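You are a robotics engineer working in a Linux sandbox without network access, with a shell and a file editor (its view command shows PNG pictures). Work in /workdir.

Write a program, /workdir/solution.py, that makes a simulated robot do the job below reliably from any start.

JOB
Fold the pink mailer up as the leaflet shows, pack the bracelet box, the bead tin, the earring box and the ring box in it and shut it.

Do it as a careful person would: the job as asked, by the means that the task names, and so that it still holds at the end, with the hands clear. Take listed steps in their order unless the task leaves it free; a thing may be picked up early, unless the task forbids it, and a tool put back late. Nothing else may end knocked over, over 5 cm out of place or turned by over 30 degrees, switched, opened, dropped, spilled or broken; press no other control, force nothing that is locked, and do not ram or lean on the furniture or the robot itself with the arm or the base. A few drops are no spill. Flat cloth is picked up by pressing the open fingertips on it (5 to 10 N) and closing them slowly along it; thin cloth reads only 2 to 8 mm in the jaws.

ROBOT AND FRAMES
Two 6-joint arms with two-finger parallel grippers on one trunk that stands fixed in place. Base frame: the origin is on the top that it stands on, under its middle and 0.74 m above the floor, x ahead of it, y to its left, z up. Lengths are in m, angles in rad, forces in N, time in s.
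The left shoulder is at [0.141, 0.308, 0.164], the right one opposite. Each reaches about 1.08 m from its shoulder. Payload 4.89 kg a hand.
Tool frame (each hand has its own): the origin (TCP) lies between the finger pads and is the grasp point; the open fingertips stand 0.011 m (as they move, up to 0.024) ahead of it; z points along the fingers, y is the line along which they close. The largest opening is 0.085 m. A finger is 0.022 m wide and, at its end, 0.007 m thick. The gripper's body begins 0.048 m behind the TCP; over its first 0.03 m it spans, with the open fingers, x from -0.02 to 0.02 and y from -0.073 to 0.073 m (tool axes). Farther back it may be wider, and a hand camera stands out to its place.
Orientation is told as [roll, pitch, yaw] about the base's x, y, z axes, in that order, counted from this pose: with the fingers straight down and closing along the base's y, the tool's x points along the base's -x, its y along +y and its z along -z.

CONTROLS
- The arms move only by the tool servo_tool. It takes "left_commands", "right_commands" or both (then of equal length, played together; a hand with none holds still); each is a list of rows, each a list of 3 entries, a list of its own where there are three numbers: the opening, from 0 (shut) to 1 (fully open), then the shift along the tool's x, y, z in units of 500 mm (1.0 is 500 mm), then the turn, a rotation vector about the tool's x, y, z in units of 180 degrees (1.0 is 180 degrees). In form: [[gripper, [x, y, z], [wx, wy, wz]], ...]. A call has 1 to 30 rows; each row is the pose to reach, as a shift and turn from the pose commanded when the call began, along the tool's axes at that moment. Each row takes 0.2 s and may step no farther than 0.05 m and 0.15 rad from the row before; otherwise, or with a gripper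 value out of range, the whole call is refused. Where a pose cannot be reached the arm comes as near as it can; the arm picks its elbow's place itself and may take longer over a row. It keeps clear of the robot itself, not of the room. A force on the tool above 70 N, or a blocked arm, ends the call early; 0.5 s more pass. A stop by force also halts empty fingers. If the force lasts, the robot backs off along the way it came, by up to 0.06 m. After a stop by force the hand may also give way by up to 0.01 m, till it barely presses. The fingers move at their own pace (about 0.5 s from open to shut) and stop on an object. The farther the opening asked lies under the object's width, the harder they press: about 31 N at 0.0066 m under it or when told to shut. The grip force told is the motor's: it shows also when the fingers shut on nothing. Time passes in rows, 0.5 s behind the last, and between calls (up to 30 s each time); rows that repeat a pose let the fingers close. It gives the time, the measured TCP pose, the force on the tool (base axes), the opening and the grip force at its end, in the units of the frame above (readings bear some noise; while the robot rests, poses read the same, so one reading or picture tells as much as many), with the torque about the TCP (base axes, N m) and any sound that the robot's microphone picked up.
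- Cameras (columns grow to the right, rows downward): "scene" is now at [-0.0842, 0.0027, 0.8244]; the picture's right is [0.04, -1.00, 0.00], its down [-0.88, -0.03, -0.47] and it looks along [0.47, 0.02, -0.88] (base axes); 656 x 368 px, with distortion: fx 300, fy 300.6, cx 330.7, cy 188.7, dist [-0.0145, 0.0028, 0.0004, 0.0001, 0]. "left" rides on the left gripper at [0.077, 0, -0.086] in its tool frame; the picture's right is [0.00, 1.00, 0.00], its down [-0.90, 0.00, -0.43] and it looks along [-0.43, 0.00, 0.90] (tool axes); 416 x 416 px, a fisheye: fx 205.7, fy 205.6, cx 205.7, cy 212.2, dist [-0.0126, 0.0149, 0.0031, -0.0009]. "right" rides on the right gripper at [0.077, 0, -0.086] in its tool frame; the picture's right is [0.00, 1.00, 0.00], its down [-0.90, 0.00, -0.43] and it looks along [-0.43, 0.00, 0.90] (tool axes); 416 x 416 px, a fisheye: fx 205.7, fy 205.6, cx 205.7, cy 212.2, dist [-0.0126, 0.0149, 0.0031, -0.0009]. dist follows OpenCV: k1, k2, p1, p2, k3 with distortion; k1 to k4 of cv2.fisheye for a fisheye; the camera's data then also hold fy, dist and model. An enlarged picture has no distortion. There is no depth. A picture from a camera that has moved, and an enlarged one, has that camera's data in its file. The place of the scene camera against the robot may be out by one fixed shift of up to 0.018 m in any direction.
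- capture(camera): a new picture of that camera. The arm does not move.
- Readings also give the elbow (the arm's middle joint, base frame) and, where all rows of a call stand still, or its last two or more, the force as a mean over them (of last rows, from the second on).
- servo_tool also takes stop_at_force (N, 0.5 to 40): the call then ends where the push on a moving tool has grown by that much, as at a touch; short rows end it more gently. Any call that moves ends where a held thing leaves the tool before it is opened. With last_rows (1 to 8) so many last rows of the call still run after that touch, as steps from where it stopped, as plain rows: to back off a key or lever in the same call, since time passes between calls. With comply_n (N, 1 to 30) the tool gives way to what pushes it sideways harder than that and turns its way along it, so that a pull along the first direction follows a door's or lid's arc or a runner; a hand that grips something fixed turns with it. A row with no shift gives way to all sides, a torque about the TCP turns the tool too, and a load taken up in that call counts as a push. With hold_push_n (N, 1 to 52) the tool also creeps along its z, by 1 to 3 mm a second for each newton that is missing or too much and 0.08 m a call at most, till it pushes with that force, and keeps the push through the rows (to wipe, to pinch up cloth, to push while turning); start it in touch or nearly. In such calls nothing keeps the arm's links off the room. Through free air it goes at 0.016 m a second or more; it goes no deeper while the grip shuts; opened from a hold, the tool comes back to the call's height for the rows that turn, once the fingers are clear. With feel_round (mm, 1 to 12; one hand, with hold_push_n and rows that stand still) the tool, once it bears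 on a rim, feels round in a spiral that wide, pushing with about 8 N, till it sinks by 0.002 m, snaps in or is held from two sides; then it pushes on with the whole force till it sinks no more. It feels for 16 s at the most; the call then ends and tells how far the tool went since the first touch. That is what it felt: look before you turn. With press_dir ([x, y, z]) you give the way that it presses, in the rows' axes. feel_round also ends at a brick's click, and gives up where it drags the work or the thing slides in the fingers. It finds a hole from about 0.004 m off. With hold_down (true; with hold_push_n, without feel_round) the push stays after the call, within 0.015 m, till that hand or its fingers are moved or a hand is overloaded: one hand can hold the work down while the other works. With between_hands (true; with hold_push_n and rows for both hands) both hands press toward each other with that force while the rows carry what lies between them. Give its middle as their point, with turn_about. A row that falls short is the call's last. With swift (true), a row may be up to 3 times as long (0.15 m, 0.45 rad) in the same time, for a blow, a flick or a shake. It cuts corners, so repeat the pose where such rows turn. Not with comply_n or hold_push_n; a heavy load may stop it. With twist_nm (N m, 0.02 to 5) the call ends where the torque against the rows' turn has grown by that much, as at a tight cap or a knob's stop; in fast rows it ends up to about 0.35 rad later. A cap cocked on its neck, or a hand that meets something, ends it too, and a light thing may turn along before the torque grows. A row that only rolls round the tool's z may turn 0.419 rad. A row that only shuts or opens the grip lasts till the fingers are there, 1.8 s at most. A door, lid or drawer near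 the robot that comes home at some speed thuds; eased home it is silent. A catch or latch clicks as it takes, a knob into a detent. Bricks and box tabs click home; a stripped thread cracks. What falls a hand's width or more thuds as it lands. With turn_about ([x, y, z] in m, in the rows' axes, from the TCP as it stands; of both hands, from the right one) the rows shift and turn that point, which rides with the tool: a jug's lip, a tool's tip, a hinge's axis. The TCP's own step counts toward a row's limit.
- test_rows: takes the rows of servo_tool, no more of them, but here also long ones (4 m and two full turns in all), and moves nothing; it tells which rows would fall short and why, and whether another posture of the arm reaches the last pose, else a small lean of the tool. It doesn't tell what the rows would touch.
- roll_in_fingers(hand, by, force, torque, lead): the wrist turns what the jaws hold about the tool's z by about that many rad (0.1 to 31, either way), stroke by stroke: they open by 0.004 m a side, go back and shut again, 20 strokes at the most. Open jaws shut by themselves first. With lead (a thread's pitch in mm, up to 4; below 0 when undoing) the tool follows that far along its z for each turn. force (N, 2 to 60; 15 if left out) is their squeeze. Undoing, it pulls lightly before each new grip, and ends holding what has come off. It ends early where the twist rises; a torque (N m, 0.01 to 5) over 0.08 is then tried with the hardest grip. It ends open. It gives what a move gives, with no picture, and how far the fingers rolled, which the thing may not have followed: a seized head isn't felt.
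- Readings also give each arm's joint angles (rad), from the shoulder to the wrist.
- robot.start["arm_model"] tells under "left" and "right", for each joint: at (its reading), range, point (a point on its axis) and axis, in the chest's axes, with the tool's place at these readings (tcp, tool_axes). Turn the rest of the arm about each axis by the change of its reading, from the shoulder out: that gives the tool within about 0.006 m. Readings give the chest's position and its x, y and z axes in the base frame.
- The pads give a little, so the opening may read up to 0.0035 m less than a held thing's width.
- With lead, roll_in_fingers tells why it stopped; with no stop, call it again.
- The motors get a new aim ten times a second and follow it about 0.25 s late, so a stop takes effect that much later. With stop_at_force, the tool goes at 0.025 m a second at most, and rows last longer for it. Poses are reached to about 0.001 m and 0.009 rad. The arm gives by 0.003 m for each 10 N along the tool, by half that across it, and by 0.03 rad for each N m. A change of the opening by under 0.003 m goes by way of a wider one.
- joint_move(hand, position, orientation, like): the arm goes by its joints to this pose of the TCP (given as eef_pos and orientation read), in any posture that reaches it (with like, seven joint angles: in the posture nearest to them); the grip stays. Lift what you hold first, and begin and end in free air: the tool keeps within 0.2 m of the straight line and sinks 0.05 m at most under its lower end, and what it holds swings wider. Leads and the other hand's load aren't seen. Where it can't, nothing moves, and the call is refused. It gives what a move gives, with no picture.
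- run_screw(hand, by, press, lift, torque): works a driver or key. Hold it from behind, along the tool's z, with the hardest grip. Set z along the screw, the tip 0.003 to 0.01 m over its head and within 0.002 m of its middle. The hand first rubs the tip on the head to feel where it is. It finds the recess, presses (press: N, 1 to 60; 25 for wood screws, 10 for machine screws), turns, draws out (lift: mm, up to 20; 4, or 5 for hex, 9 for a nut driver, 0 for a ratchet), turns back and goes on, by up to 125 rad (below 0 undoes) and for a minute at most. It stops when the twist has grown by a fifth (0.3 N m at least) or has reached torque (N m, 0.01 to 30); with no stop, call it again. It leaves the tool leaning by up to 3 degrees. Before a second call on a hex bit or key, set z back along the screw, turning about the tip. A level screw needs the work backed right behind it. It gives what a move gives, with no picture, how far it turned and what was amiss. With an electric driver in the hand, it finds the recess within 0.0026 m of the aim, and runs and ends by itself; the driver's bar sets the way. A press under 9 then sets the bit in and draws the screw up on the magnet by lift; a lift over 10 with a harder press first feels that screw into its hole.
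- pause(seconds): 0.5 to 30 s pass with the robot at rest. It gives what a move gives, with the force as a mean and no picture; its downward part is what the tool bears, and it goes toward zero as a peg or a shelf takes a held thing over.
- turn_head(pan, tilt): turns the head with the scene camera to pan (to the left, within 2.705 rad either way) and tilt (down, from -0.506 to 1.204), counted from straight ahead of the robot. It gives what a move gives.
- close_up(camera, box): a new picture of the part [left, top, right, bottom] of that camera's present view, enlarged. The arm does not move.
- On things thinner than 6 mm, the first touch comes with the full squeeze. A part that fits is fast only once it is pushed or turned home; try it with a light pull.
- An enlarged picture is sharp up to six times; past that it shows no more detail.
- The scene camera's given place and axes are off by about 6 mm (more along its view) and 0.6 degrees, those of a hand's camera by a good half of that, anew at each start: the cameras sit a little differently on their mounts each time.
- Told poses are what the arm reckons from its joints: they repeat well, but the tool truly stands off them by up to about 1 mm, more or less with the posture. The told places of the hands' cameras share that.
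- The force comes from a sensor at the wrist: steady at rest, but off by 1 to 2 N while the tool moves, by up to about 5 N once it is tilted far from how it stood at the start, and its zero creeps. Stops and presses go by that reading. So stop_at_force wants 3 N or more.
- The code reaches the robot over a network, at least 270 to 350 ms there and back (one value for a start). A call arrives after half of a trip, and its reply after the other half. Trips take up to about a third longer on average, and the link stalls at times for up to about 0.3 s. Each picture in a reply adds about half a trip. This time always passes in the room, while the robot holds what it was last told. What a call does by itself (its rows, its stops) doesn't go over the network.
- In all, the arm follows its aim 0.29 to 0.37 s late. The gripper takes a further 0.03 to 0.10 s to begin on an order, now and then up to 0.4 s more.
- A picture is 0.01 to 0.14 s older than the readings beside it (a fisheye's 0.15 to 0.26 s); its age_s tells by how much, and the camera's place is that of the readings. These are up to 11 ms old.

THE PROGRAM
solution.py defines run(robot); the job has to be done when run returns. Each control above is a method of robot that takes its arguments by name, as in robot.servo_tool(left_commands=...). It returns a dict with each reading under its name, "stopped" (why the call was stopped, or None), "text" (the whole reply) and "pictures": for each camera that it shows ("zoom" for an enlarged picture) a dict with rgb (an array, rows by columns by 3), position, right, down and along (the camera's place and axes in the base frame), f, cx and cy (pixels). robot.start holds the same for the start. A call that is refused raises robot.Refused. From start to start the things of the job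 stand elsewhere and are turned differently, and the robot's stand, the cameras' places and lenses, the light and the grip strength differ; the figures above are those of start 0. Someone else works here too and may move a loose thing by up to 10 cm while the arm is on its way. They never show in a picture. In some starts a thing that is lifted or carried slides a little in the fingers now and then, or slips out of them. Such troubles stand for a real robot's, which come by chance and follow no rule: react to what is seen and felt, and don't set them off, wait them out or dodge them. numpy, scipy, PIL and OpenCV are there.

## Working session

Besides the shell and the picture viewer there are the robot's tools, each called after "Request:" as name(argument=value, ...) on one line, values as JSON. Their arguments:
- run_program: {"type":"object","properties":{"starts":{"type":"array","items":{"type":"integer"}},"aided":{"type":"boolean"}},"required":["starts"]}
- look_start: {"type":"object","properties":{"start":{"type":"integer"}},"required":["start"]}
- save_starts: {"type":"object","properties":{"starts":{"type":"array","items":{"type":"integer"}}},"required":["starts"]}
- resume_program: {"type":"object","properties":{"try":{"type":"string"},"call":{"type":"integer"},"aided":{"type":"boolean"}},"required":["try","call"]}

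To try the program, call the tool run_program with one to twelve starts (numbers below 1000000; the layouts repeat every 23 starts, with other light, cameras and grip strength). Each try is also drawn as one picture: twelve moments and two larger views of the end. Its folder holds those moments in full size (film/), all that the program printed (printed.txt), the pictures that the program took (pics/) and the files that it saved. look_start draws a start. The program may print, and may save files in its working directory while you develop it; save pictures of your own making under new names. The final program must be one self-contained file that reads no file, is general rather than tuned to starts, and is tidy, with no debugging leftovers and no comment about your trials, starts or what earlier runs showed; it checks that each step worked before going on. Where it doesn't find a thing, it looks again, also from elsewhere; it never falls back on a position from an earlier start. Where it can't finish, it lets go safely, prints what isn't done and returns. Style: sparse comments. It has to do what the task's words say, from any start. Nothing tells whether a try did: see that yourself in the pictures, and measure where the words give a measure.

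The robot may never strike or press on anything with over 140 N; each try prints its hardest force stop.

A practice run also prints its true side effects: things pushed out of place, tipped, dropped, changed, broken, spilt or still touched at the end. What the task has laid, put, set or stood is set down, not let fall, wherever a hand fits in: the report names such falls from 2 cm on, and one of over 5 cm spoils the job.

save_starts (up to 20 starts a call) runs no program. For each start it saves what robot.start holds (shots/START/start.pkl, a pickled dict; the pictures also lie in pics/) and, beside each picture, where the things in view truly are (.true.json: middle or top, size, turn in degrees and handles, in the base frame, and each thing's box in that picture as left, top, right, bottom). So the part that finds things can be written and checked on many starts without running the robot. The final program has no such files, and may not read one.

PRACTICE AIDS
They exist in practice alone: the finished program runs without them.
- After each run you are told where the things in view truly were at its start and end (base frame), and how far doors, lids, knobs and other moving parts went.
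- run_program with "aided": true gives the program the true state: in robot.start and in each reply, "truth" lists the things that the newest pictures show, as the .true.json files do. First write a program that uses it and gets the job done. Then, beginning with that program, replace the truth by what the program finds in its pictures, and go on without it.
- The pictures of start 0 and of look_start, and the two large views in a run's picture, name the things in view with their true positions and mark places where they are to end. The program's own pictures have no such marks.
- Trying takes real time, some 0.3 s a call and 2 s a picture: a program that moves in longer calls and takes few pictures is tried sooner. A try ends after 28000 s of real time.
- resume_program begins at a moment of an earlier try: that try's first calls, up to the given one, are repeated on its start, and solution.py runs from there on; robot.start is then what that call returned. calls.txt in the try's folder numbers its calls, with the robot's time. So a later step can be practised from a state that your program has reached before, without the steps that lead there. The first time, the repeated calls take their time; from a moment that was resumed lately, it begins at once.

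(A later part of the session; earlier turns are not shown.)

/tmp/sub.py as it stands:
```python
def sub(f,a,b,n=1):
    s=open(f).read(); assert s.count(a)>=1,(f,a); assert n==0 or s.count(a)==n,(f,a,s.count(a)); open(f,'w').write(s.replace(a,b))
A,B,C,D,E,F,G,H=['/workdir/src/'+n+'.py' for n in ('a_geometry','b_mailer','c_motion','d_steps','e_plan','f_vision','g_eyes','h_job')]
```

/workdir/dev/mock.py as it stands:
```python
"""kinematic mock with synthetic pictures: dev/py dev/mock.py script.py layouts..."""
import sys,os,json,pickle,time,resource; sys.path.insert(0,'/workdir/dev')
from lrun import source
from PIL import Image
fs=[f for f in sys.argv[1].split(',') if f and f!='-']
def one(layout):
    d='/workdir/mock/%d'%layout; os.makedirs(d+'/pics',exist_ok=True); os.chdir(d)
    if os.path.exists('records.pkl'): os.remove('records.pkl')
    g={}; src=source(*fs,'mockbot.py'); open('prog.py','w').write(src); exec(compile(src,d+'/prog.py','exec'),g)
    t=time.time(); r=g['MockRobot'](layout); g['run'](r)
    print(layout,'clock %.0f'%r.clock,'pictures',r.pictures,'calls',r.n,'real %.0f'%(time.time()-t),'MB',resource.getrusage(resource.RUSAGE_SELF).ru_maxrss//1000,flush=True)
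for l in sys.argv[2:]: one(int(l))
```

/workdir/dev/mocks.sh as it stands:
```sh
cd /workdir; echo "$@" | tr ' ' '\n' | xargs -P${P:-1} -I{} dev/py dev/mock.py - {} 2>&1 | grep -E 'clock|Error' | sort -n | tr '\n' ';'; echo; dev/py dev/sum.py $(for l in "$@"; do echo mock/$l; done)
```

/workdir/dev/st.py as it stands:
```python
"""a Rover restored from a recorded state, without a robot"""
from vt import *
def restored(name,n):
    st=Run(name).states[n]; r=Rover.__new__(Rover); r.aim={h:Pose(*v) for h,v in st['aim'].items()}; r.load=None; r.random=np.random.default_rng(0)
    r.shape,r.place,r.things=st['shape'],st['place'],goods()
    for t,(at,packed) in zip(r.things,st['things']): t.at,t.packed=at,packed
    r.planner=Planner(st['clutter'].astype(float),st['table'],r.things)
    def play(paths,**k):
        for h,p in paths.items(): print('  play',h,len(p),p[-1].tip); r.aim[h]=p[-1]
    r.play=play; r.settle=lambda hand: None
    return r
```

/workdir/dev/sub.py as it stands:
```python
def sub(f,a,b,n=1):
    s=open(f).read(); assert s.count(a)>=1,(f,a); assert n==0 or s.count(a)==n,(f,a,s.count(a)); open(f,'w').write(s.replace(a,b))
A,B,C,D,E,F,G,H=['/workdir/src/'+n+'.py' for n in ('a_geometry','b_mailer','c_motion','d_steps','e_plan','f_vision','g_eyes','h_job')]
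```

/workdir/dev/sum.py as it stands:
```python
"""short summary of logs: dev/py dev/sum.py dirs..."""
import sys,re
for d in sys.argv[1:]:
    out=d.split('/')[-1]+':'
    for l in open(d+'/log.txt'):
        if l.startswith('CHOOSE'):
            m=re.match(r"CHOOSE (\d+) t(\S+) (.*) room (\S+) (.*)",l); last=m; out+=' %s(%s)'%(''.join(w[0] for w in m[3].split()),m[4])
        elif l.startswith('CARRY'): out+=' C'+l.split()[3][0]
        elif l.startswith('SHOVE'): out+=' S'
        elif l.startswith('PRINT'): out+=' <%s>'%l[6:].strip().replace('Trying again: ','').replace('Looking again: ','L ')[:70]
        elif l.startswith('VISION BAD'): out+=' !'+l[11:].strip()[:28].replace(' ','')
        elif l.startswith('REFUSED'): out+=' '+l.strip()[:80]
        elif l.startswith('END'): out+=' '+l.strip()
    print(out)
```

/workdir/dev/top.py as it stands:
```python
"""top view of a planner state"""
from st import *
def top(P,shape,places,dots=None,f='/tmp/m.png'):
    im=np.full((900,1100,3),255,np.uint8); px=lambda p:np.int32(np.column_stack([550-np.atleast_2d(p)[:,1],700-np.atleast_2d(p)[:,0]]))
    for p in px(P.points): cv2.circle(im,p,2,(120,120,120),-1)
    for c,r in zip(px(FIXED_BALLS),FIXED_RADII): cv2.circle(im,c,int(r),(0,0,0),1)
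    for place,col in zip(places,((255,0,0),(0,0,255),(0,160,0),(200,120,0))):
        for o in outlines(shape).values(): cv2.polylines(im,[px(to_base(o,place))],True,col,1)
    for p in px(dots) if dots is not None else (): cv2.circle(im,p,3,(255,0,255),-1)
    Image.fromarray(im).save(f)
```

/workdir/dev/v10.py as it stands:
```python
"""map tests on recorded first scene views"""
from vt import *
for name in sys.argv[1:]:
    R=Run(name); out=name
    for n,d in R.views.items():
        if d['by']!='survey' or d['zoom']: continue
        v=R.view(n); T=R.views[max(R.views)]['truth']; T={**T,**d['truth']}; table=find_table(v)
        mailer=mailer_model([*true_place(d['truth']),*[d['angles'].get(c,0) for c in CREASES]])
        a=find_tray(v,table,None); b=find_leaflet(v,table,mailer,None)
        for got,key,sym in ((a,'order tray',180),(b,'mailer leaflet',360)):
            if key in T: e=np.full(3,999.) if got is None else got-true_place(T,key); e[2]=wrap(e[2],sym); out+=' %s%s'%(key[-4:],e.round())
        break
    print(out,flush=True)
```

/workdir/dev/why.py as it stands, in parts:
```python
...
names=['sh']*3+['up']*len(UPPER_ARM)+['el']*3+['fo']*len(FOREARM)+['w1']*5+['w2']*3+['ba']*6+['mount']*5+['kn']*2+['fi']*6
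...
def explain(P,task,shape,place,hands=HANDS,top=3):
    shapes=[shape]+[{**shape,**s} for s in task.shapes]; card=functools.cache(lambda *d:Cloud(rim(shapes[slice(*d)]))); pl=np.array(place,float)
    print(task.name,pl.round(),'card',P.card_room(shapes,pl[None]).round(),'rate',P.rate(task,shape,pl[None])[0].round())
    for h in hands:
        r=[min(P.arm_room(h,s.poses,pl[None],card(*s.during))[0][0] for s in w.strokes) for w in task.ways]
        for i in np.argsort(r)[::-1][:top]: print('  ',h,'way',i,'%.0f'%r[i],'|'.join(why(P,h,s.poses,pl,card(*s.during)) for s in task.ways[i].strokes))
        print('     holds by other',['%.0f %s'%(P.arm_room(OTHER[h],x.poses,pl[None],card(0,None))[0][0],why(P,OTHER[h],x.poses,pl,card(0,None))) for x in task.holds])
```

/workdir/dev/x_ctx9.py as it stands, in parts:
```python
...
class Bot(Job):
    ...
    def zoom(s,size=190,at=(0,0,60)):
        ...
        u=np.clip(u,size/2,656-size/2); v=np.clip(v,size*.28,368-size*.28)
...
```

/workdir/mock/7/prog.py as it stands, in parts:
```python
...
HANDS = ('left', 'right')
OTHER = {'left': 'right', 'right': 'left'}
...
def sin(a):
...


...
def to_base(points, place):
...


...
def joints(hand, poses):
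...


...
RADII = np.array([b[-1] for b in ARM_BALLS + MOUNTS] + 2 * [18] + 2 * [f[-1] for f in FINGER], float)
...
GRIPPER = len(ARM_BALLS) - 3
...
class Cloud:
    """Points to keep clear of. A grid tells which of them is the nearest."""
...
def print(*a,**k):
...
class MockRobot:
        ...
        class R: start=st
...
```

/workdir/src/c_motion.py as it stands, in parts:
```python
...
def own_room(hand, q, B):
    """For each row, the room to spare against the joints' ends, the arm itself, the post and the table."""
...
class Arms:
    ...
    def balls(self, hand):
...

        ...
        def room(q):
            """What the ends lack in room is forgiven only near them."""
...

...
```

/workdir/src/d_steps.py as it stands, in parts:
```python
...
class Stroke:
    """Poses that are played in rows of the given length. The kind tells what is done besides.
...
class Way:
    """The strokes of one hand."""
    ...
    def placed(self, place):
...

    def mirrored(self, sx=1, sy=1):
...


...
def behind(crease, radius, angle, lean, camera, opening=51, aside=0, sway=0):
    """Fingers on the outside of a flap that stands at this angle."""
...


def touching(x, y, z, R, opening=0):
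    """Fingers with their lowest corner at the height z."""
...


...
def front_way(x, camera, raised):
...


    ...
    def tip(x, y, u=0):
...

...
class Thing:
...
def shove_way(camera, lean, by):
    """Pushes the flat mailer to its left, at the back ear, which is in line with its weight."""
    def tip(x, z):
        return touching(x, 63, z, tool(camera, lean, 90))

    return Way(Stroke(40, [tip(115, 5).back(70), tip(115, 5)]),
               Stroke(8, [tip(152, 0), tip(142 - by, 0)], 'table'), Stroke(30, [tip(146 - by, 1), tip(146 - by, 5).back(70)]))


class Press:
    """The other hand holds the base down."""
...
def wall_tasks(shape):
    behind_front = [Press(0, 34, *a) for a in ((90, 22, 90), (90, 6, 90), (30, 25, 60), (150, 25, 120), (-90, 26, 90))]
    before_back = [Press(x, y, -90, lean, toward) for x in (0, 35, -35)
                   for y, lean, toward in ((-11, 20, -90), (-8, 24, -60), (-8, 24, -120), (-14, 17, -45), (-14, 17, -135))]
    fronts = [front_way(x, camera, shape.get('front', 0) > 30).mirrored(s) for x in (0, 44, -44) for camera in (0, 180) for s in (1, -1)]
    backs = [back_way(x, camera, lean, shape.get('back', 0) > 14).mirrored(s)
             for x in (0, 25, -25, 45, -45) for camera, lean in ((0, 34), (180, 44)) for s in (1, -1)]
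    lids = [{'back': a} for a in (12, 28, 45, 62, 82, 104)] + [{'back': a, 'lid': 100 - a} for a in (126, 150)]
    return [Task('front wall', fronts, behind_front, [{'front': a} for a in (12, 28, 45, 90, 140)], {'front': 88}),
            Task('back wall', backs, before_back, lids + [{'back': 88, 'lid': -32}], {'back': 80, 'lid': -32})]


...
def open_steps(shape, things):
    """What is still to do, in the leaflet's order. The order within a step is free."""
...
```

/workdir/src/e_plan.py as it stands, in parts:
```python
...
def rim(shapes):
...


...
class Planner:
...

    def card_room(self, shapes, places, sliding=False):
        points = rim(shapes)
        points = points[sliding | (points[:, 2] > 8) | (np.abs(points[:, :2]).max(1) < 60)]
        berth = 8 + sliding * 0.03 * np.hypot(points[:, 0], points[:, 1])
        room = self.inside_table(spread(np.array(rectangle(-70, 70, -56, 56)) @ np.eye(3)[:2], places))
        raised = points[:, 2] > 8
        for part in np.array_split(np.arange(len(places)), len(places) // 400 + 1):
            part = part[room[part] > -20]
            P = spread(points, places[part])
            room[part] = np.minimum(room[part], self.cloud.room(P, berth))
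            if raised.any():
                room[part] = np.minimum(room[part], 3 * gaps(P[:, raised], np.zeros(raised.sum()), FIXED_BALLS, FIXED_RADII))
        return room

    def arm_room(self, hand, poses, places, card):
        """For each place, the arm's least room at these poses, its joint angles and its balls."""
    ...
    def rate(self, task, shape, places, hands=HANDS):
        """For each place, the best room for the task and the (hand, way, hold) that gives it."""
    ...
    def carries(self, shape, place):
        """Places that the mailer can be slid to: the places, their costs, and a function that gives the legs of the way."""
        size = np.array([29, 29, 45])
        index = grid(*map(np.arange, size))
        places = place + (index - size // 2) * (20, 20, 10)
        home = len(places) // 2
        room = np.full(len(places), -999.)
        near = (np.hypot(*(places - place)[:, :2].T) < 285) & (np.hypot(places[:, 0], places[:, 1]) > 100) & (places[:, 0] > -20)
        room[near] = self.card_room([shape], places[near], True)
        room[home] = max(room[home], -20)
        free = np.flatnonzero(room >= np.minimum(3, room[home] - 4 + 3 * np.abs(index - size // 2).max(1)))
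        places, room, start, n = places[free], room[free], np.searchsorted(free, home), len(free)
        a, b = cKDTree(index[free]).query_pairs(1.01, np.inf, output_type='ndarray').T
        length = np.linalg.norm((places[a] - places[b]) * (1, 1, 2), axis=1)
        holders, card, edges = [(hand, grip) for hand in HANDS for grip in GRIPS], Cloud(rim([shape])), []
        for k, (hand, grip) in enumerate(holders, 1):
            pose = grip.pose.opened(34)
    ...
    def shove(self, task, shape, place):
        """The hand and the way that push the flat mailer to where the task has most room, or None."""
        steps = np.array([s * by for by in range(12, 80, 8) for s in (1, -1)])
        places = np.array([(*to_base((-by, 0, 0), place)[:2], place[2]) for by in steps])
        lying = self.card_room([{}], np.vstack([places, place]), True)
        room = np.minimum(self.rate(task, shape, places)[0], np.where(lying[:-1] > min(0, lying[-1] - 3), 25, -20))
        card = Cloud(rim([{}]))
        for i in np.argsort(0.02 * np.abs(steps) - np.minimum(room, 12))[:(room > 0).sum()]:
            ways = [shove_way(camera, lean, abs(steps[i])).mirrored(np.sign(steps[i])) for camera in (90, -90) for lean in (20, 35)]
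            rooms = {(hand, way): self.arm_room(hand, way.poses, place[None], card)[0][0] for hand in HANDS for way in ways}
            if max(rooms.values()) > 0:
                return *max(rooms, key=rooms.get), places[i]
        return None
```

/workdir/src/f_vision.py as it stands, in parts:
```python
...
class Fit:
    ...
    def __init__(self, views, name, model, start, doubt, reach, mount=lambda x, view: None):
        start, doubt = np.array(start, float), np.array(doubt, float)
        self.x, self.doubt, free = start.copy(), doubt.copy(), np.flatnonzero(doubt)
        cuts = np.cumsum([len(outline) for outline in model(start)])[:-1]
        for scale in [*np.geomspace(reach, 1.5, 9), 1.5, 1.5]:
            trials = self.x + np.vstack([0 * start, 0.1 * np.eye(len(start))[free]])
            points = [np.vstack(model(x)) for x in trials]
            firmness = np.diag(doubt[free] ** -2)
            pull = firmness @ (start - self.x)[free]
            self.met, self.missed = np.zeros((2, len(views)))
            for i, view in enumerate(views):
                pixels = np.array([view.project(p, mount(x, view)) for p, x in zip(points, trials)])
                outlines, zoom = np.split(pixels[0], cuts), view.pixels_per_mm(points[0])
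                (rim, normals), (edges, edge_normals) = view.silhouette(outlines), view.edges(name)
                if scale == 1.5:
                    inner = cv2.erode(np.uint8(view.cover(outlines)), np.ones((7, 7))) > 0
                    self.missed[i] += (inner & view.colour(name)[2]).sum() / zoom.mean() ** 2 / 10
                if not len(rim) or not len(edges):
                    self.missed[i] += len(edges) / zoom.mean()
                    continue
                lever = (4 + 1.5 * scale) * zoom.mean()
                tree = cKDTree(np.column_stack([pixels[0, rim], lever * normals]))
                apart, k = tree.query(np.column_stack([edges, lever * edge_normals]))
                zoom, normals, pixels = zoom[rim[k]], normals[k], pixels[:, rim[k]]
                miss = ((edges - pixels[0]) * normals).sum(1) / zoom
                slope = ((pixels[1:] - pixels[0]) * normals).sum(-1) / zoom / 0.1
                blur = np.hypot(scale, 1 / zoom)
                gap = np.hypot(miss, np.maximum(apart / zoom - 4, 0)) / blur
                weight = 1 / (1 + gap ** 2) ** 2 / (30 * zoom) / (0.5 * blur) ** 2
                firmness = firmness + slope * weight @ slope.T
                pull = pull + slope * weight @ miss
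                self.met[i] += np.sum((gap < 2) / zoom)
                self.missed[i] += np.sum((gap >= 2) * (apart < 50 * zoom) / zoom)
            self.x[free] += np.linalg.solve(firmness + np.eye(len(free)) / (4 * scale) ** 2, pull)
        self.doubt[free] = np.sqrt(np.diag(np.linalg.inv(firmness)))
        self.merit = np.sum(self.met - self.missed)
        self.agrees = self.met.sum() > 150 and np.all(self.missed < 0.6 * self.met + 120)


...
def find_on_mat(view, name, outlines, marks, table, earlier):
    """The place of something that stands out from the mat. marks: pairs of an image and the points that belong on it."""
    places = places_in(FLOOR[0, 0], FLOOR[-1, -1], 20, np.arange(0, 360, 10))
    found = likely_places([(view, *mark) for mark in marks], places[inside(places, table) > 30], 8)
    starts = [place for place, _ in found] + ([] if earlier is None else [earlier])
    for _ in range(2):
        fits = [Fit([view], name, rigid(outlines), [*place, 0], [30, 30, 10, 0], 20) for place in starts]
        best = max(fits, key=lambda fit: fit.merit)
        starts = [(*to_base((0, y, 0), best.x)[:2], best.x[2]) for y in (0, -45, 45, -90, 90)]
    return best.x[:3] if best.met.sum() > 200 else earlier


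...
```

View /tmp/m.png

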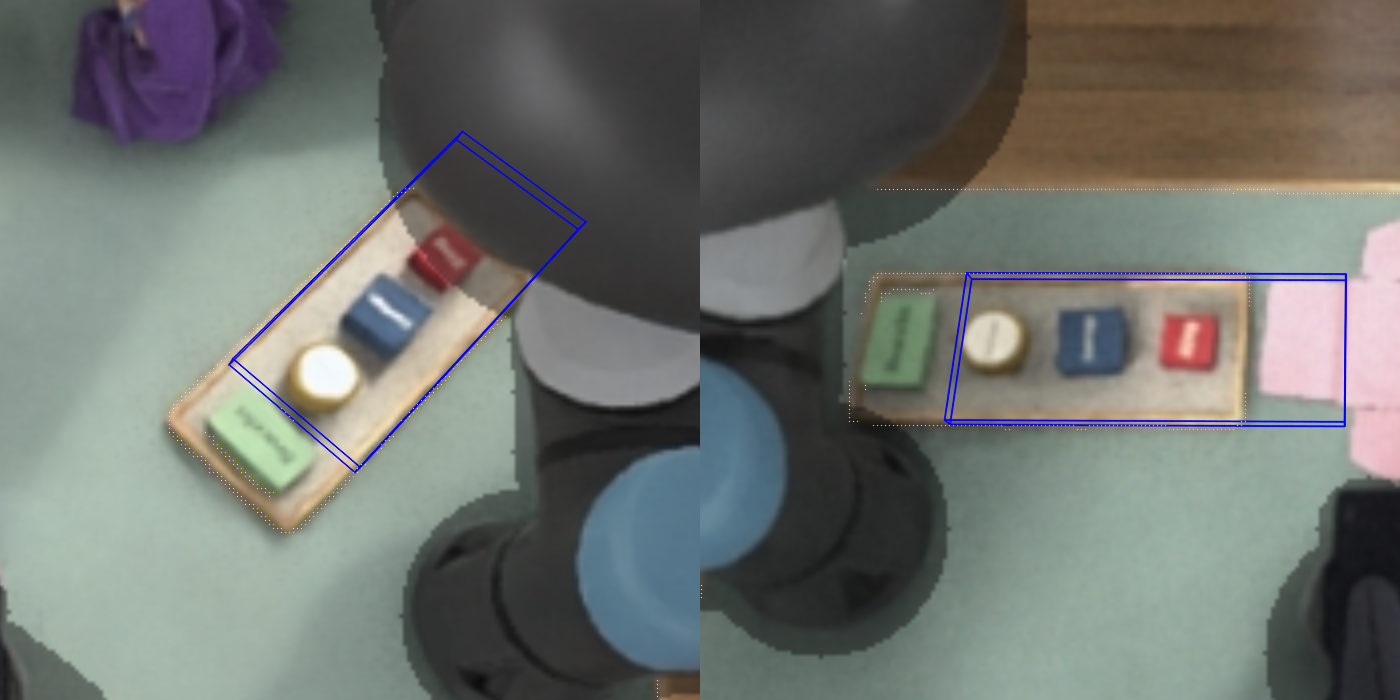

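```bash
cd /tmp; cat > /tmp/e7.py <<'EOF'
from sub import *
sub(F,"self.met, self.missed = np.zeros((2, len(views)))","self.met, astray, covered = np.zeros((3, len(views)))")
sub(F,"self.missed[i] += (inner & view","covered[i] = (inner & view")
sub(F,"self.missed[i] += len(edges) / zoom.mean()","astray[i] = len(edges) / zoom.mean()")
sub(F,"self.met[i] += np.sum","self.met[i] = np.sum")
sub(F,"self.missed[i] += np.sum((gap >= 2)","astray[i] = np.sum((gap >= 2)")
sub(F,"        self.merit = np.sum(self.met - self.missed)\n","        self.missed, self.merit = astray + covered, np.sum(2 * self.met - covered)\n")
sub(F,"best = max(fits, key=lambda fit: fit.merit)\n        starts","best = max(fits, key=lambda fit: fit.merit + 2 * fit.met.sum())\n        starts")
EOF
python3 e7.py; cd /workdir; (dev/py dev/v10.py $(ls runs | grep 039_) > /tmp/o1 & dev/py dev/v10.py $(ls runs | grep 038_) > /tmp/o2; wait); cat /tmp/o1 /tmp/o2 | tr '\n' ';' | sed 's/  */ /g'; P=2 bash dev/mocks.sh 7 1 3 5 6 10 2>&1 | cut -c1-330
```

```text
039_start23 tray[ 2. -0. -0.] flet[ 2. -2. 0.];039_start24 tray[-0. 3. 0.] flet[ 6. 1. -1.];039_start32 tray[-2. 2. 1.] flet[ 2. 1. -0.];039_start35 tray[ 3. -0. -0.] flet[1. 0. 0.];039_start48 tray[ 1. -1. 0.] flet[1. 1. 0.];039_start49 tray[-2. 4. 0.] flet[ 2. 1. -0.];039_start56 tray[-0. 4. 0.] flet[ 3. 4. -0.];039_start60 tray[ 4. -0. -1.] flet[ 2. 5. -0.];039_start7 tray[ 0. 4. -1.] flet[5. 3. 1.];039_start73 tray[ 2. -2. -0.] flet[2. 1. 0.];039_start74 tray[-0. 4. -0.] flet[3. 3. 1.];039_start8 tray[-1. -2. 0.] flet[ 2. -1. -0.];038_start0 tray[ 1. -1. -0.] flet[0. 0. 0.];038_start1 tray[-1. 3. -0.] flet[2. 4. 0.];038_start12 tray[ 2. 1. -1.];038_start15 tray[-5. 2. -0.] flet[2. 2. 1.];038_start16 tray[-2. -2. 1.];038_start19 tray[ 2. -2. -1.];038_start2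 tray[ 1. -1. -0.];038_start20 tray[ -3. -21. 0.] flet[ 1. -18. 0.];038_start21 tray[-1. 2. -0.] flet[3. 2. 1.];038_start3 tray[-2. 3. -0.] flet[ 3. -1. 0.];038_start4 tray[ 3. -2. -0.];038_start5 tray[-0. 2. -0.] flet[5. 2. 1.];1 clock 793 pictures 110 calls 404 real 91 MB 260;3 clock 820 pictures 115 calls 415 real 94 MB 274;5 clock 781 pictures 110 calls 398 real 102 MB 302;6 clock 825 pictures 113 calls 416 real 102 MB 266;7 clock 828 pictures 121 calls 433 real 84 MB 229;10 clock 827 pictures 121 calls 431 real 107 MB 239;
7: fw(-20) S fw(11) bw(-20) Cr bw(4) rbe(-20) Cl rbe(19) rfe(10) lbe(-20) Cl Cr lbe(14) lfe(4) row(7) low(-20) Cr low(17) riw(11) liw(-20) Cl liw(18) rw(12) lw(9) t(25) bb(15) bt(25) eb(24) rb(25) l(0) Cr l(20) <The mailer is folded, packed and shut.> END 430 t817/84/75
1: fw(-13) fw(-13) fw(-13) bw(1) Cr bw(17) rbe(-20) Cr rbe(19) rfe(12) lbe(-20) Cr lbe(16) lfe(15) low(16) row(-20) Cr row(13) liw(11) riw(13) rw(-11) Cr rw(25) lw(25) t(24) bb(14) bt(25) eb(25) rb(25) l(13) <The mailer is folded, packed and shut.> END 402 t783/91/79
3: !thing fw(-20) S fw(8) bw(-20) Cr bw(15) rbe(-20) Cr rbe(14) rfe(4) lfe(2) Cr lbe(18) lfe(18) low(25) row(-20) Cr row(20) liw(16) riw(12) rw(4) lw(14) t(24) bb(16) bt(25) eb(25) rb(25) l(-20) Cr l(18) <The mailer is folded, packed and shut.> END 413 t810/94/80
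5: fw(-20) S fw(5) bw(-16) Cr bw(11) rbe(-20) Cr rbe(24) rfe(23) lbe(5) lfe(11) low(21) row(25) liw(23) riw(-20) Cr riw(13) rw(21) lw(25) t(24) bb(18) bt(25) eb(21) rb(8) l(-20) Cr l(19) <The mailer is folded, packed and shut.> END 396 t772/101/81
6: fw(-20) S fw(2) bw(-20) Cr bw(10) rbe(-20) Cr rbe(25) rfe(18) lbe(-20) Cr lbe(15) lfe(17) low(14) row(-20) Cr row(15) liw(2) riw(13) lw(-2) Cr rw(25) lw(25) t(19) bb(16) bt(25) eb(25) rb(25) l(2) <The mailer is folded, packed and shut.> END 414 t815/102/82
10: fw(-20) S fw(1) bw(-20) Cl bw(10) rbe(-20) Cl rbe(25) rfe(14) lbe(-20) Cr lbe(17) lfe(16) low(13) row(-20) Cr row(14) liw(-20) Cr liw(14) riw(-20) Cr riw(15) rw(25) lw(20) t(24) bb(17) bt(25) eb(25) rb(25) l(-17) Cr l(18) <The mailer is folded, packed and shut.> END 429 t818/107/88
```

```bash
cd /workdir; cat > /tmp/d.py <<'EOF'
from top import *
import why as W
n=sorted(Run('mock/1').states)[0]
r=restored('mock/1',n); P=r.planner; steps=open_steps(r.shape,r.things); task=steps[0][0]; place=r.place; print(place)
st=np.arange(-76,80,8); places=np.array([(*to_base((-by,0,0),place)[:2],place[2]) for by in st]); shapes=[{}]+task.shapes
print(st); print(P.card_room([{}],places,True).round()); print(P.card_room(shapes,places).round()); print(P.rate(task,{},places)[0].round())
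W.explain(P,task,{},place,top=1); W.explain(P,task,{},places[12],top=1)
top(P,{},[place])
EOF
dev/py /tmp/d.py | cut -c1-400
```

```text
[ 56. 175. 254.]
[-76 -68 -60 -52 -44 -36 -28 -20 -12  -4   4  12  20  28  36  44  52  60  68  76]
[35. 38. 40. 43. 45. 47. 49. 45. 40. 37. 34. 30. 28. 22. 18. 15. 16. 10.  4.  1.]
[-148. -143. -123. -116. -115. -104.  -88.  -68.  -47.  -25.   -2.   21.   22.   -2.  -26.  -50.  -73.  -97. -120. -143.]
[-20. -20. -20. -20. -20. -20. -20. -20. -20. -20.  -2.   6.  -3. -20. -20. -20. -20. -20. -20. -20.]
front wall [ 56. 175. 254.] card [-13.] rate [-13.]
   left way 11 17 ||||
     holds by other ['61 ', '16 ', '36 ', '62 ', '62 ']
   right way 10 -138 |post=-27@12|post=-29@0|post=-17@0|post=-7@1
     holds by other ['50 ', '13 self=13@0', '40 ', '20 ', '49 ']
front wall [ 62. 194. 254.] card [22.] rate [-3.]
   left way 11 -3 self=6@1|self=5@0||self=-1@4|
     holds by other ['62 ', '30 ', '40 ', '62 ', '62 ']
   right way 10 -108 |post=-20@12|post=-22@0|post=-13@0|post=-3@1
     holds by other ['46 ', '-1 self=-0@0 ped=13@0', '54 ', '13 self=13@0', '32 ']
```

```bash
cd /workdir; cat > /tmp/d.py <<'EOF'
from top import *
import why as W
for l in (1,3,5,6,7,9,10,11,13,15,17,18,20,21):
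  n=sorted(Run('mock/%d'%l).states)[0]
  r=restored('mock/%d'%l,n); P=r.planner; steps=open_steps(r.shape,r.things); task=steps[0][0]; place=r.place
  card=Cloud(rim([{}])); out=[]
  for h in HANDS:
    for camera in (90,-90,0,180):
        for lean in (20,35,0):
            w=shove_way(camera,lean,20); out.append((P.arm_room(h,w.poses,place[None],card)[0][0].round(),h[0],camera,lean))
  sh=P.shove(task,{},place)
  print(l,place,P.rate(task,{},place[None])[0].round(),sh and (sh[0],sh[2],P.rate(task,{},sh[2][None])[0].round()),[(int(a),*b) for a,*b in sorted(out)[::-1][:4]],max(o[0] for o in out if o[2] in(90,-90) and o[3]))
EOF
dev/py /tmp/d.py | cut -c1-300
```

```text
1 [ 56. 175. 254.] [-13.] None [(-1, 'r', 90, 35), (-1, 'r', -90, 35), (-1, 'l', 90, 35), (-1, 'l', -90, 35)] -1.0
3 [ 40.9 151.  276.9] [-20.] ('left', array([ 34.6, 202.7, 276.9]), array([10.])) [(45, 'r', 90, 35), (45, 'l', 90, 35), (38, 'r', -90, 35), (38, 'l', -90, 35)] 45.0
5 [ 96.1 150.  264.8] [-20.] ('left', array([ 99.3, 185.9, 264.8]), array([11.])) [(62, 'r', 90, 35), (62, 'l', 90, 35), (58, 'r', -90, 35), (58, 'l', -90, 35)] 62.0
6 [ 98.1 135.9 273.1] [-20.] ('left', array([ 94.4, 203.8, 273.1]), array([16.])) [(62, 'r', 180, 35), (62, 'r', 90, 35), (62, 'r', 90, 20), (62, 'r', 0, 35)] 62.0
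7 [ 42.9 152.9 282.1] [-20.] ('left', array([ 30.4, 211.6, 282.1]), array([8.])) [(44, 'r', 90, 35), (44, 'r', -90, 35), (44, 'l', 90, 35), (44, 'l', -90, 35)] 44.0
9 [ 45.  179.7 273.3] [-20.] ('left', array([ 43.8, 199.7, 273.3]), array([13.])) [(42, 'r', 90, 35), (42, 'l', 90, 35), (39, 'r', -90, 35), (39, 'l', -90, 35)] 42.0
10 [ 44.9 178.  287.9] [-20.] ('left', array([ 33.8, 212.3, 287.9]), array([2.])) [(62, 'r', 180, 35), (62, 'r', 90, 35), (62, 'r', 90, 20), (62, 'r', 0, 35)] 62.0
11 [ 94.  168.1 276.9] [-20.] ('left', array([ 88.8, 211.7, 276.9]), array([9.])) [(62, 'r', 180, 35), (62, 'r', 90, 35), (62, 'r', 90, 20), (62, 'r', 0, 35)] 62.0
13 [ 43.9 156.  263.9] [-20.] ('left', array([ 47.7, 191.8, 263.9]), array([15.])) [(16, 'r', 90, 35), (16, 'r', -90, 35), (16, 'l', 90, 35), (16, 'l', -90, 35)] 16.0
15 [ 74.1 152.9 275. ] [-20.] ('left', array([ 69.5, 204.7, 275. ]), array([20.])) [(62, 'r', 90, 35), (62, 'l', 90, 35), (60, 'r', -90, 35), (60, 'l', -90, 35)] 62.0
17 [ 71.  171.9 249. ] [-6.] None [(0, 'r', 90, 35), (0, 'r', -90, 35), (0, 'l', 90, 35), (0, 'l', -90, 35)] 0.0
18 [ 78.1 162.9 300.1] [-20.] ('left', array([ 48. , 214.8, 300.1]), array([3.])) [(62, 'r', 180, 35), (62, 'r', 180, 20), (62, 'r', 180, 0), (62, 'r', 90, 20)] 62.0
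20 [ 85. 157. 287.] [-20.] ('left', array([ 67.5, 214.4, 287. ]), array([5.])) [(62, 'r', 180, 35), (62, 'r', 180, 20), (62, 'r', 90, 20), (62, 'r', 0, 35)] 62.0
21 [ 73.  159.  278.9] [-20.] ('left', array([ 64.9, 210.4, 278.9]), array([11.])) [(62, 'r', -90, 35), (62, 'l', -90, 35), (61, 'r', 90, 20), (61, 'l', 90, 20)] 62.0
```

```bash
cd /tmp; cat > /tmp/e8.py <<'EOF'
from sub import *
sub(D,"touching(x, 63, z,","touching(x, 67, z,")
sub(D,"[tip(152, 0), tip(142 - by, 0)]","[tip(148, 0), tip(142 - by, 0)]")
sub(E,"if max(rooms.values()) > 0:","if max(rooms.values()) > -5:")
sub(E,"steps = np.array([s * by for by in range(12, 80, 8) for s in (1, -1)])","steps = np.array([s * by for by in range(8, 84, 4) for s in (1, -1)])")
EOF
python3 e8.py; cd /workdir; P=2 timeout 570 bash dev/mocks.sh 1 17 18 20 11 13 15 21 0 2 2>&1 | cut -c1-330 | tail -n +2
```

```text
1: fw(-13) S fw(6) bw(7) rbe(-20) Cr rbe(21) rfe(9) lbe(-20) Cr lbe(13) lfe(18) low(7) row(-20) Cr row(20) liw(21) riw(17) rw(-3) Cr rw(25) lw(25) t(24) bb(14) bt(25) eb(25) rb(25) l(9) <The mailer is folded, packed and shut.> END 402 t782/77/65
17: fw(-6) fw(-6) fw(-6) bw(-11) Cr bw(10) rbe(-20) Cr rbe(15) rfe(13) lbe(11) lfe(14) low(11) row(9) liw(9) riw(-14) Cr riw(18) rw(15) lw(25) t(24) bb(16) bt(25) eb(25) rb(25) l(-20) Cr l(19) <The mailer is folded, packed and shut.> END 400 t784/103/87
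18: fw(-20) S fw(1) bw(-20) Cl bw(17) rbe(-20) Cr rbe(25) rfe(18) lbe(-20) Cr lbe(18) lfe(17) low(18) row(-20) Cr row(15) riw(6) liw(-15) Cr liw(25) rw(23) lw(9) t(24) bb(16) bt(25) eb(25) rb(25) l(23) <The mailer is folded, packed and shut.> END 413 t794/82/71
20: fw(-20) S fw(-2) bw(-20) Cl bw(10) rbe(-20) Cl rbe(21) rfe(17) lbe(-20) Cr lbe(20) lfe(18) low(19) row(-20) Cr row(24) liw(25) riw(15) lw(2) rw(22) t(24) bb(14) bt(25) eb(25) rb(24) l(-20) Cr l(13) <The mailer is folded, packed and shut.> END 418 t810/94/78
11: fw(-20) S fw(11) bw(-20) Cl bw(13) rbe(-20) Cl rbe(21) rfe(13) lbe(-20) Cr lbe(17) lfe(18) low(19) row(-20) Cr row(13) liw(9) riw(-1) Cr riw(9) rw(25) lw(25) t(24) bb(14) bt(25) eb(25) rb(25) l(-13) Cr l(15) <The mailer is folded, packed and shut.> END 419 t793/97/85
13: fw(-20) S fw(22) bw(-3) Cl bw(11) rbe(-20) Cr rbe(13) rfe(13) lfe(1) Cr lbe(19) lfe(7) low(19) row(-20) Cr row(24) liw(22) riw(11) lw(-11) Cr rw(25) lw(25) t(8) bb(16) bt(25) eb(25) rb(19) l(8) <The mailer is folded, packed and shut.> END 405 t792/98/88
15: fw(-20) S fw(17) bw(-20) Cl bw(9) rbe(-20) Cl rbe(23) rfe(17) lbe(-20) Cr lbe(14) lfe(15) low(14) row(-20) Cr row(21) liw(24) riw(3) rw(-20) Cr rw(23) lw(25) t(25) bb(16) bt(25) eb(25) rb(19) l(9) <The mailer is folded, packed and shut.> END 402 t756/90/79
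21: !thing fw(-20) S fw(11) bw(-20) Cr bw(5) rbe(-20) Cl rbe(25) rfe(5) lbe(-20) Cr lbe(17) lfe(6) low(17) row(-20) Cr row(11) riw(8) liw(-20) Cr liw(13) rw(16) lw(6) t(25) bb(14) bt(25) eb(25) rb(25) l(-20) Cr l(16) <The mailer is folded, packed and shut.> END 425 t832/105/96
0: fw(-20) fw(-20) fw(-20) <no room for the front wall> fw(-20) fw(-20) fw(-20) <no room for the front wall> fw(-20) fw(-20) fw(-20) <no room for the front wall> fw(-20) fw(-20) fw(-20) <no room for the front wall> fw(-20) fw(-20) fw(-20) <no room for the front wall> <FAILED the front wall would not go> END 25 t46/18/17
2: !thing fw(25) bw(-20) Cr bw(24) rbe(13) rfe(18) lfe(18) lbe(-20) Cr lbe(20) low(18) row(18) liw(19) riw(22) rw(24) lw(23) t(22) bb(14) bt(24) eb(24) rb(24) l(-20) Cr l(14) <The mailer is folded, packed and shut.> END 395 t791/98/92
```

```bash
cd /workdir; P=2 timeout 570 bash dev/mocks.sh 4 8 12 14 16 19 22 9 2>&1 | cut -c1-330 | tail -n +2
```

```text
4: fw(21) bw(-20) Cr bw(15) rbe(17) rfe(19) lfe(7) lbe(-20) Cr lbe(25) low(25) row(11) liw(19) riw(25) rw(25) lw(25) t(24) bb(14) bt(25) eb(21) rb(25) l(0) Cr l(24) <The mailer is folded, packed and shut.> END 387 t778/96/84
8: !tray !thing fw(24) bw(-20) Cr bw(13) rfe(7) lbe(15) lfe(14) rbe(-20) Cr rbe(14) low(12) row(8) liw(10) riw(8) rw(11) lw(14) t(12) bb(13) bt(14) eb(13) rb(13) l(-20) Cr l(20) <The mailer is folded, packed and shut.> END 393 t784/100/87
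12: fw(25) bw(-20) Cr bw(25) rfe(8) lbe(25) lfe(24) rbe(-20) Cr rbe(16) low(21) row(-9) Cr row(16) liw(11) riw(17) rw(20) lw(20) t(17) bb(18) bt(17) eb(18) rb(19) l(14) <The mailer is folded, packed and shut.> END 395 t789/99/89
14: fw(25) bw(-20) Cr bw(19) rbe(24) rfe(25) lfe(9) lbe(-20) Cr lbe(20) low(20) row(3) liw(12) riw(25) rw(25) lw(25) t(24) bb(14) bt(25) eb(20) rb(13) l(25) <The mailer is folded, packed and shut.> END 371 t736/79/71
16: !thing fw(21) bw(-11) Cr bw(16) rfe(6) lbe(13) lfe(18) rbe(-20) Cr rbe(11) low(9) row(9) liw(9) riw(9) rw(10) lw(11) t(12) bb(12) bt(12) eb(12) rb(12) l(5) <The mailer is folded, packed and shut.> END 379 t746/93/80
19: fw(25) bw(-20) Cr bw(25) rbe(17) rfe(19) lfe(8) lbe(-20) Cr lbe(15) low(17) row(20) liw(12) riw(23) rw(25) lw(25) t(25) bb(17) bt(25) eb(25) rb(25) l(-20) Cr l(16) <The mailer is folded, packed and shut.> END 386 t769/100/83
22: fw(25) bw(-20) Cr bw(25) rbe(17) rfe(19) lfe(9) lbe(-20) Cr lbe(21) low(20) row(11) liw(19) riw(25) rw(25) lw(25) t(24) bb(18) bt(25) eb(25) rb(23) l(-20) Cr l(17) <The mailer is folded, packed and shut.> END 394 t789/97/77
9: !thing fw(-20) S fw(5) bw(-20) Cl bw(10) rbe(-20) Cl rbe(25) rfe(22) lfe(-3) Cr lbe(15) lfe(16) low(17) row(13) riw(11) liw(23) lw(25) rw(-12) Cr rw(4) t(25) bb(15) bt(24) eb(25) rb(25) l(5) <The mailer is folded, packed and shut.> END 415 t818/103/86
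```

```bash
cd /workdir; cat > /tmp/d.py <<'EOF'
from top import *
import why as W
for l in (0,17):
  n=sorted(Run('mock/%d'%l).states)[0]
  r=restored('mock/%d'%l,n); P=r.planner; steps=open_steps(r.shape,r.things); task=steps[0][0]; place=r.place; print(place)
  st=np.arange(-76,80,8); places=np.array([(*to_base((-by,0,0),place)[:2],place[2]) for by in st]); shapes=[{}]+task.shapes
  print(st); print(P.card_room([{}],places,True).round()); print(P.card_room(shapes,places).round()); print(P.rate(task,{},places)[0].round())
  W.explain(P,task,{},place,top=1)
  if l==0: top(P,{},[place])
EOF
dev/py /tmp/d.py | cut -c1-400; grep -B1 "BAD" mock/{8,16,2,21}/log.txt | cut -c1-150
```

```text
[ 220.9 -152.   120. ]
[-76 -68 -60 -52 -44 -36 -28 -20 -12  -4   4  12  20  28  36  44  52  60  68  76]
[-13. -14.  -9. -11. -12. -13.  -6.  -5.  -0.   2.   6.  10.  13.  17.  21.  27.  32.  39.  45.  42.]
[110. 114. 110. 106. 102.  98.  94.  90.  86.  82.  78.  74.  70.  66.  62.  58.  54.  50.  46.  42.]
[ 20.  20.  20.  20.  18.  14.   9.   4.   0. -20. -20. -20. -20. -20. -20. -20. -20. -20. -20. -20.]
front wall [ 221. -152.  120.] card [80.] rate [-20.]
   left way 11 62 ||||
     holds by other ['-370 joint=-56@0q3 self=-74@0 ped=-61@0', '-29 self=-6@0 ped=11@0', '-136 self=-27@0 ped=-9@0', '-999 joint=nan@1q1 self=nan@1 ped=nan@1 post=nan@1 table=nan@1 things=nan@1 card=6@1el', '-457 joint=-84@0q3 self=-91@0 ped=-76@0']
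   right way 11 62 ||||
     holds by other ['50 ', '62 ', '-89 post=-19@1', '15 ', '50 ']
[ 71. 172. 249.]
[-76 -68 -60 -52 -44 -36 -28 -20 -12  -4   4  12  20  28  36  44  52  60  68  76]
[ 8.  9.  6.  8.  6.  5.  6.  3.  3.  3.  5.  3.  0.  0.  0. -1.  2. -0. -3. -3.]
[-147. -136. -116. -114. -110.  -98.  -80.  -60.  -39.  -17.    6.   17.   -7.  -31.  -54.  -78. -102. -126. -150. -173.]
[-20. -20. -20. -20. -20. -20. -20. -20. -20. -17. -14. -20. -20. -20. -20. -20. -20. -20. -20. -20.]
front wall [ 71. 172. 249.] card [-6.] rate [-6.]
   left way 11 1 self=11@1|self=9@0||self=1@4|
     holds by other ['62 ', '22 ', '39 ', '62 ', '62 ']
   right way 10 -54 |post=-11@12|post=-13@0|post=-2@0|post=9@1
     holds by other ['62 ', '22 ', '39 ', '39 ', '61 ']
mock/8/log.txt-  map tray [220.8 221.3 343.6] error [ -7.2 -26.2  -0.1]
mock/8/log.txt:VISION BAD tray
--
mock/8/log.txt-  spot scene 20 bracelet box [252.5 349.7  26.3   6. ] error [ -8.5 -11.3 -45.7  -0. ]
mock/8/log.txt:VISION BAD thing
--
mock/16/log.txt-  spot scene 20 bracelet box [268.2 385.8  49.7   6. ] error [-14.8  -9.2 -29.3   0. ]
mock/16/log.txt:VISION BAD thing
--
mock/2/log.txt-  spot scene 20 bracelet box [262.7 377.3  31.8   6. ] error [-23.3 -11.7 -38.2  -0. ]
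mock/2/log.txt:VISION BAD thing
--
mock/21/log.txt-  spot scene 21 ring box None error [999. 999.   9. 999.]
mock/21/log.txt:VISION BAD thing
```

```bash
cd /tmp; cat > /tmp/e9.py <<'EOF'
from sub import *
sub(E,"def card_room(self, shapes, places, sliding=False):","def card_room(self, shapes, places, sliding=False, play=0):")
sub(E,"berth = 8 + sliding * 0.03 * np.hypot(","berth = 8 + sin(play) * np.hypot(")
sub(E,"room[near] = self.card_room([shape], places[near], True)","room[near] = self.card_room([shape], places[near], True, 1.7)")
sub(D,"for x in (0, 44, -44) for camera","for x in (0, 50, -50) for camera")
EOF
python3 e9.py; cd /workdir; cat > /tmp/d.py <<'EOF'
from top import *
import why as W
for l in (0,17):
  n=sorted(Run('mock/%d'%l).states)[0]
  r=restored('mock/%d'%l,n); P=r.planner; steps=open_steps(r.shape,r.things); task=steps[0][0]; pl=place=r.place; print(place,P.rate(task,{},place[None])[0])
  sh=P.shove(task,{},place); print(sh and (sh[0],sh[2],P.rate(task,{},sh[2][None])[0].round()))
  if l: continue
  h='right'
  for w in (0,1,2,3,4,6,8,10):
   way=task.ways[w]
   for hi in (0,1,3,4):
    hold=task.holds[hi]; hp=[p.placed(pl) for p in hold.poses]; H=balls(OTHER[h],joints(OTHER[h],hp),0); out=[]
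    for s in way.strokes:
        ps=[p.placed(pl) for p in s.poses]; B=balls(h,joints(h,ps),51)
        d=np.linalg.norm(B[:,:,None]-H[0][None,None],axis=-1)-RADII[:,None]-RADII; d[:,GRIPPER:,GRIPPER:]+=31; i=np.unravel_index(d.argmin(),d.shape); out.append('%.0f@%d %s-%s'%(d.min(),i[0],W.names[i[1]],W.names[i[2]]))
    if hi in(0,4): print(w,hi,P.arm_room(h,way.poses,pl[None],Cloud(rim([{}])))[0].round(),out)
EOF
dev/py /tmp/d.py | cut -c1-400
```

```text
[ 220.9 -152.   120. ] [-20.]
None
0 0 [-46.] ['-19@1 w2-w1', '-17@0 w2-w1', '13@0 up-ba', '-5@4 w2-w1', '24@0 w2-w1']
0 4 [-46.] ['-20@1 w2-w1', '-21@0 w2-w1', '-4@0 up-ba', '-2@4 w2-w1', '12@0 up-ba']
1 0 [-45.] ['-18@1 w2-w1', '-39@6 w2-w1', '13@0 up-ba', '-5@4 w2-w1', '24@0 w2-w1']
1 4 [-45.] ['-19@1 w2-w1', '-40@6 w2-w1', '-4@0 up-ba', '-2@4 w2-w1', '12@0 up-ba']
2 0 [62.] ['-19@1 w2-w1', '-17@0 w2-w1', '13@0 up-ba', '-5@4 w2-w1', '7@1 mount-w1']
2 4 [62.] ['-20@1 w2-w1', '-21@0 w2-w1', '-4@0 up-ba', '-2@4 w2-w1', '9@1 mount-w1']
3 0 [62.] ['-18@1 w2-w1', '-39@6 w2-w1', '13@0 up-ba', '-5@4 w2-w1', '7@1 mount-w1']
3 4 [62.] ['-19@1 w2-w1', '-40@6 w2-w1', '-4@0 up-ba', '-2@4 w2-w1', '9@1 mount-w1']
4 0 [-23.] ['-58@1 w2-w1', '-54@0 w2-w1', '17@1 w2-w1', '-33@4 w2-w1', '6@0 w2-w1']
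4 4 [-23.] ['-53@1 w2-w1', '-56@0 w2-w1', '5@0 up-ba', '-25@4 w2-w1', '14@0 w2-w1']
6 0 [62.] ['-58@1 w2-w1', '-54@0 w2-w1', '17@1 w2-w1', '-33@4 w2-w1', '-26@1 mount-w1']
6 4 [62.] ['-53@1 w2-w1', '-56@0 w2-w1', '5@0 up-ba', '-25@4 w2-w1', '-17@1 mount-w1']
8 0 [-45.] ['16@1 up-ba', '4@11 up-ba', '3@0 up-ba', '8@0 up-ba', '18@0 up-ba']
8 4 [-45.] ['-1@1 up-ba', '-13@11 up-ba', '-14@0 up-ba', '-8@0 up-ba', '1@0 up-ba']
10 0 [62.] ['16@1 up-ba', '4@11 up-ba', '3@0 up-ba', '8@0 up-ba', '18@0 up-ba']
10 4 [62.] ['-1@1 up-ba', '-13@11 up-ba', '-14@0 up-ba', '-8@0 up-ba', '1@0 up-ba']
[ 71. 172. 249.] [-5.8]
None
```

```bash
cd /tmp; cat > /tmp/e10.py <<'EOF'
from sub import *
sub(D,"behind_front = [Press(0, 34, *a) for a in ((90, 22, 90), (90, 6, 90), (30, 25, 60), (150, 25, 120), (-90, 26, 90))]",
"behind_front = [Press(x, 34, *a) for x in (0, 45, -45)\n                    for a in ((90, 22, 90), (90, 6, 90), (30, 25, 60), (150, 25, 120), (-90, 26, 90), (90, 25, 30), (90, 25, 150))]")
EOF
python3 e10.py; cd /workdir; cat > /tmp/d.py <<'EOF'
from top import *
import why as W
for l in range(23):
  n=sorted(Run('mock/%d'%l).states)[0]
  r=restored('mock/%d'%l,n); P=r.planner; steps=open_steps(r.shape,r.things); task=steps[0][0]; pl=place=r.place; t=time.time(); room,c=P.rate(task,{},place[None])
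  sh=room[0]<2 and P.shove(task,{},place); print(l,room.round(),c[0] and (c[0][0],task.ways.index(c[0][1]),task.holds.index(c[0][2])),sh and (sh[0],sh[2],P.rate(task,{},sh[2][None])[0].round()),'%.1f'%(time.time()-t))
  if l==17:
    st=np.arange(-4,20,2); places=np.array([(*to_base((-by,0,0),place)[:2],place[2]) for by in st]); print(st,P.rate(task,{},places)[0].round(),P.card_room([{}]+task.shapes,places).round()); W.explain(P,task,{},places[6],top=2,hands=['left'])
EOF
dev/py /tmp/d.py | cut -c1-400
```

```text
0 [25.] ('left', 0, 5) False 0.1
1 [-13.] ('left', 4, 0) ('right', array([ 59.3, 186.5, 254. ]), array([12.])) 0.3
2 [25.] ('left', 0, 2) False 0.1
3 [-20.] None ('right', array([ 34.6, 202.7, 276.9]), array([19.])) 0.3
4 [25.] ('left', 0, 10) False 0.1
5 [-20.] None ('left', array([ 99.7, 189.9, 264.8]), array([13.])) 0.3
6 [-20.] None ('left', array([ 94.4, 203.8, 273.1]), array([16.])) 0.4
7 [-20.] None ('right', array([ 31.2, 207.6, 282.1]), array([18.])) 0.3
8 [24.] ('left', 0, 0) False 0.1
9 [-20.] None ('right', array([ 43.8, 199.7, 273.3]), array([16.])) 0.4
10 [-20.] None ('left', array([ 32.6, 216.1, 287.9]), array([14.])) 0.3
11 [-20.] None ('left', array([ 89.3, 207.8, 276.9]), array([13.])) 0.4
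12 [25.] ('left', 0, 2) False 0.1
13 [-20.] None ('right', array([ 47.7, 191.8, 263.9]), array([15.])) 0.3
14 [25.] ('left', 0, 3) False 0.1
15 [-20.] None ('left', array([ 69.5, 204.7, 275. ]), array([22.])) 0.3
16 [25.] ('left', 0, 5) False 0.1
17 [-6.] ('left', 9, 0) None 0.3
[-4 -2  0  2  4  6  8 10 12 14 16 18] [-17. -11.  -6.  -0.   3.   1.  -5. -14. -20. -20. -20. -20.] [-17. -11.  -6.  -0.   6.  11.  17.  23.  17.  11.   5.  -1.]
front wall [ 74. 179. 249.] card [17.] rate [-5.]
   left way 11 -5 self=9@1|self=7@0||self=-1@4|
   left way 9 -5 self=9@1|self=7@0||self=-1@4|
     holds by other ['62 ', '27 ', '42 ', '62 ', '62 ', '8 post=8@0', '62 ', '29 ', '3 post=3@0', '16 post=15@0', '62 ', '31 ', '3 post=2@0', '58 ', '62 ', '62 ', '59 ', '62 ', '62 ', '11 post=10@0', '46 ']
18 [-20.] None ('left', array([ 44. , 221.8, 300.1]), array([15.])) 0.3
19 [25.] ('left', 0, 0) False 0.1
20 [-20.] None ('left', array([ 66.3, 218.1, 287. ]), array([12.])) 0.3
21 [-20.] None ('left', array([ 64.9, 210.4, 279. ]), array([19.])) 0.3
22 [25.] ('left', 0, 2) False 0.1
```

```bash
cd /workdir; cat > /tmp/d.py <<'EOF'
from top import *
import why as W
l=17
n=sorted(Run('mock/%d'%l).states)[0]
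r=restored('mock/%d'%l,n); P=r.planner; place=r.place; pl=np.array([*to_base((-12,0,0),place)[:2],place[2]])
for lean,sway in ((25,0),(25,10),(25,-10),(18,0),(32,0)):
    sw=[behind(56,48,a,lean,180,sway=sway) for a in (62,90,118,134,148)]
    w=Way(Stroke(10,sw)).placed((-50,0,-90)).mirrored(-1)
    q=joints('left',[p.placed(pl) for p in w.poses]); B=balls('left',q,51); print(lean,sway,own_room('left',q,B).round(),w.poses[-1].R[:,2].round(2),w.poses[-1].tip)
w=front_way(-50,180,False).mirrored(-1)
for s in w.strokes: q=joints('left',[p.placed(pl) for p in s.poses]); B=balls('left',q,51); print(own_room('left',q,B).round())
EOF
dev/py /tmp/d.py | cut -c1-400
```

```text
25 0 [ 22.  17.   7.   1. -23.] [ 0.   0.4 -0.9] [ 50.  -25.   20.9]
25 10 [-187. -123.  -71.  -50.  -67.] [ 0.2  0.4 -0.9] [ 82.8 -25.3  26.5]
25 -10 [48. 55. 33. 19. 11.] [-0.2  0.4 -0.9] [ 17.2 -25.3  26.5]
18 0 [21. 19. 12.  6.  0.] [ 0.   0.3 -0.9] [ 50.  -25.8  22. ]
32 0 [ 25.  18.   6.  -3. -31.] [ 0.   0.5 -0.8] [ 50.  -15.3  25.4]
[44.  6.]
[ 4.  4. 19. 34. 34. 34. 35. 35.  7. 11. 17. 24. 28.]
[28. 28.]
[ 22.  17.   7.   1. -23.]
[20. 56.]
```

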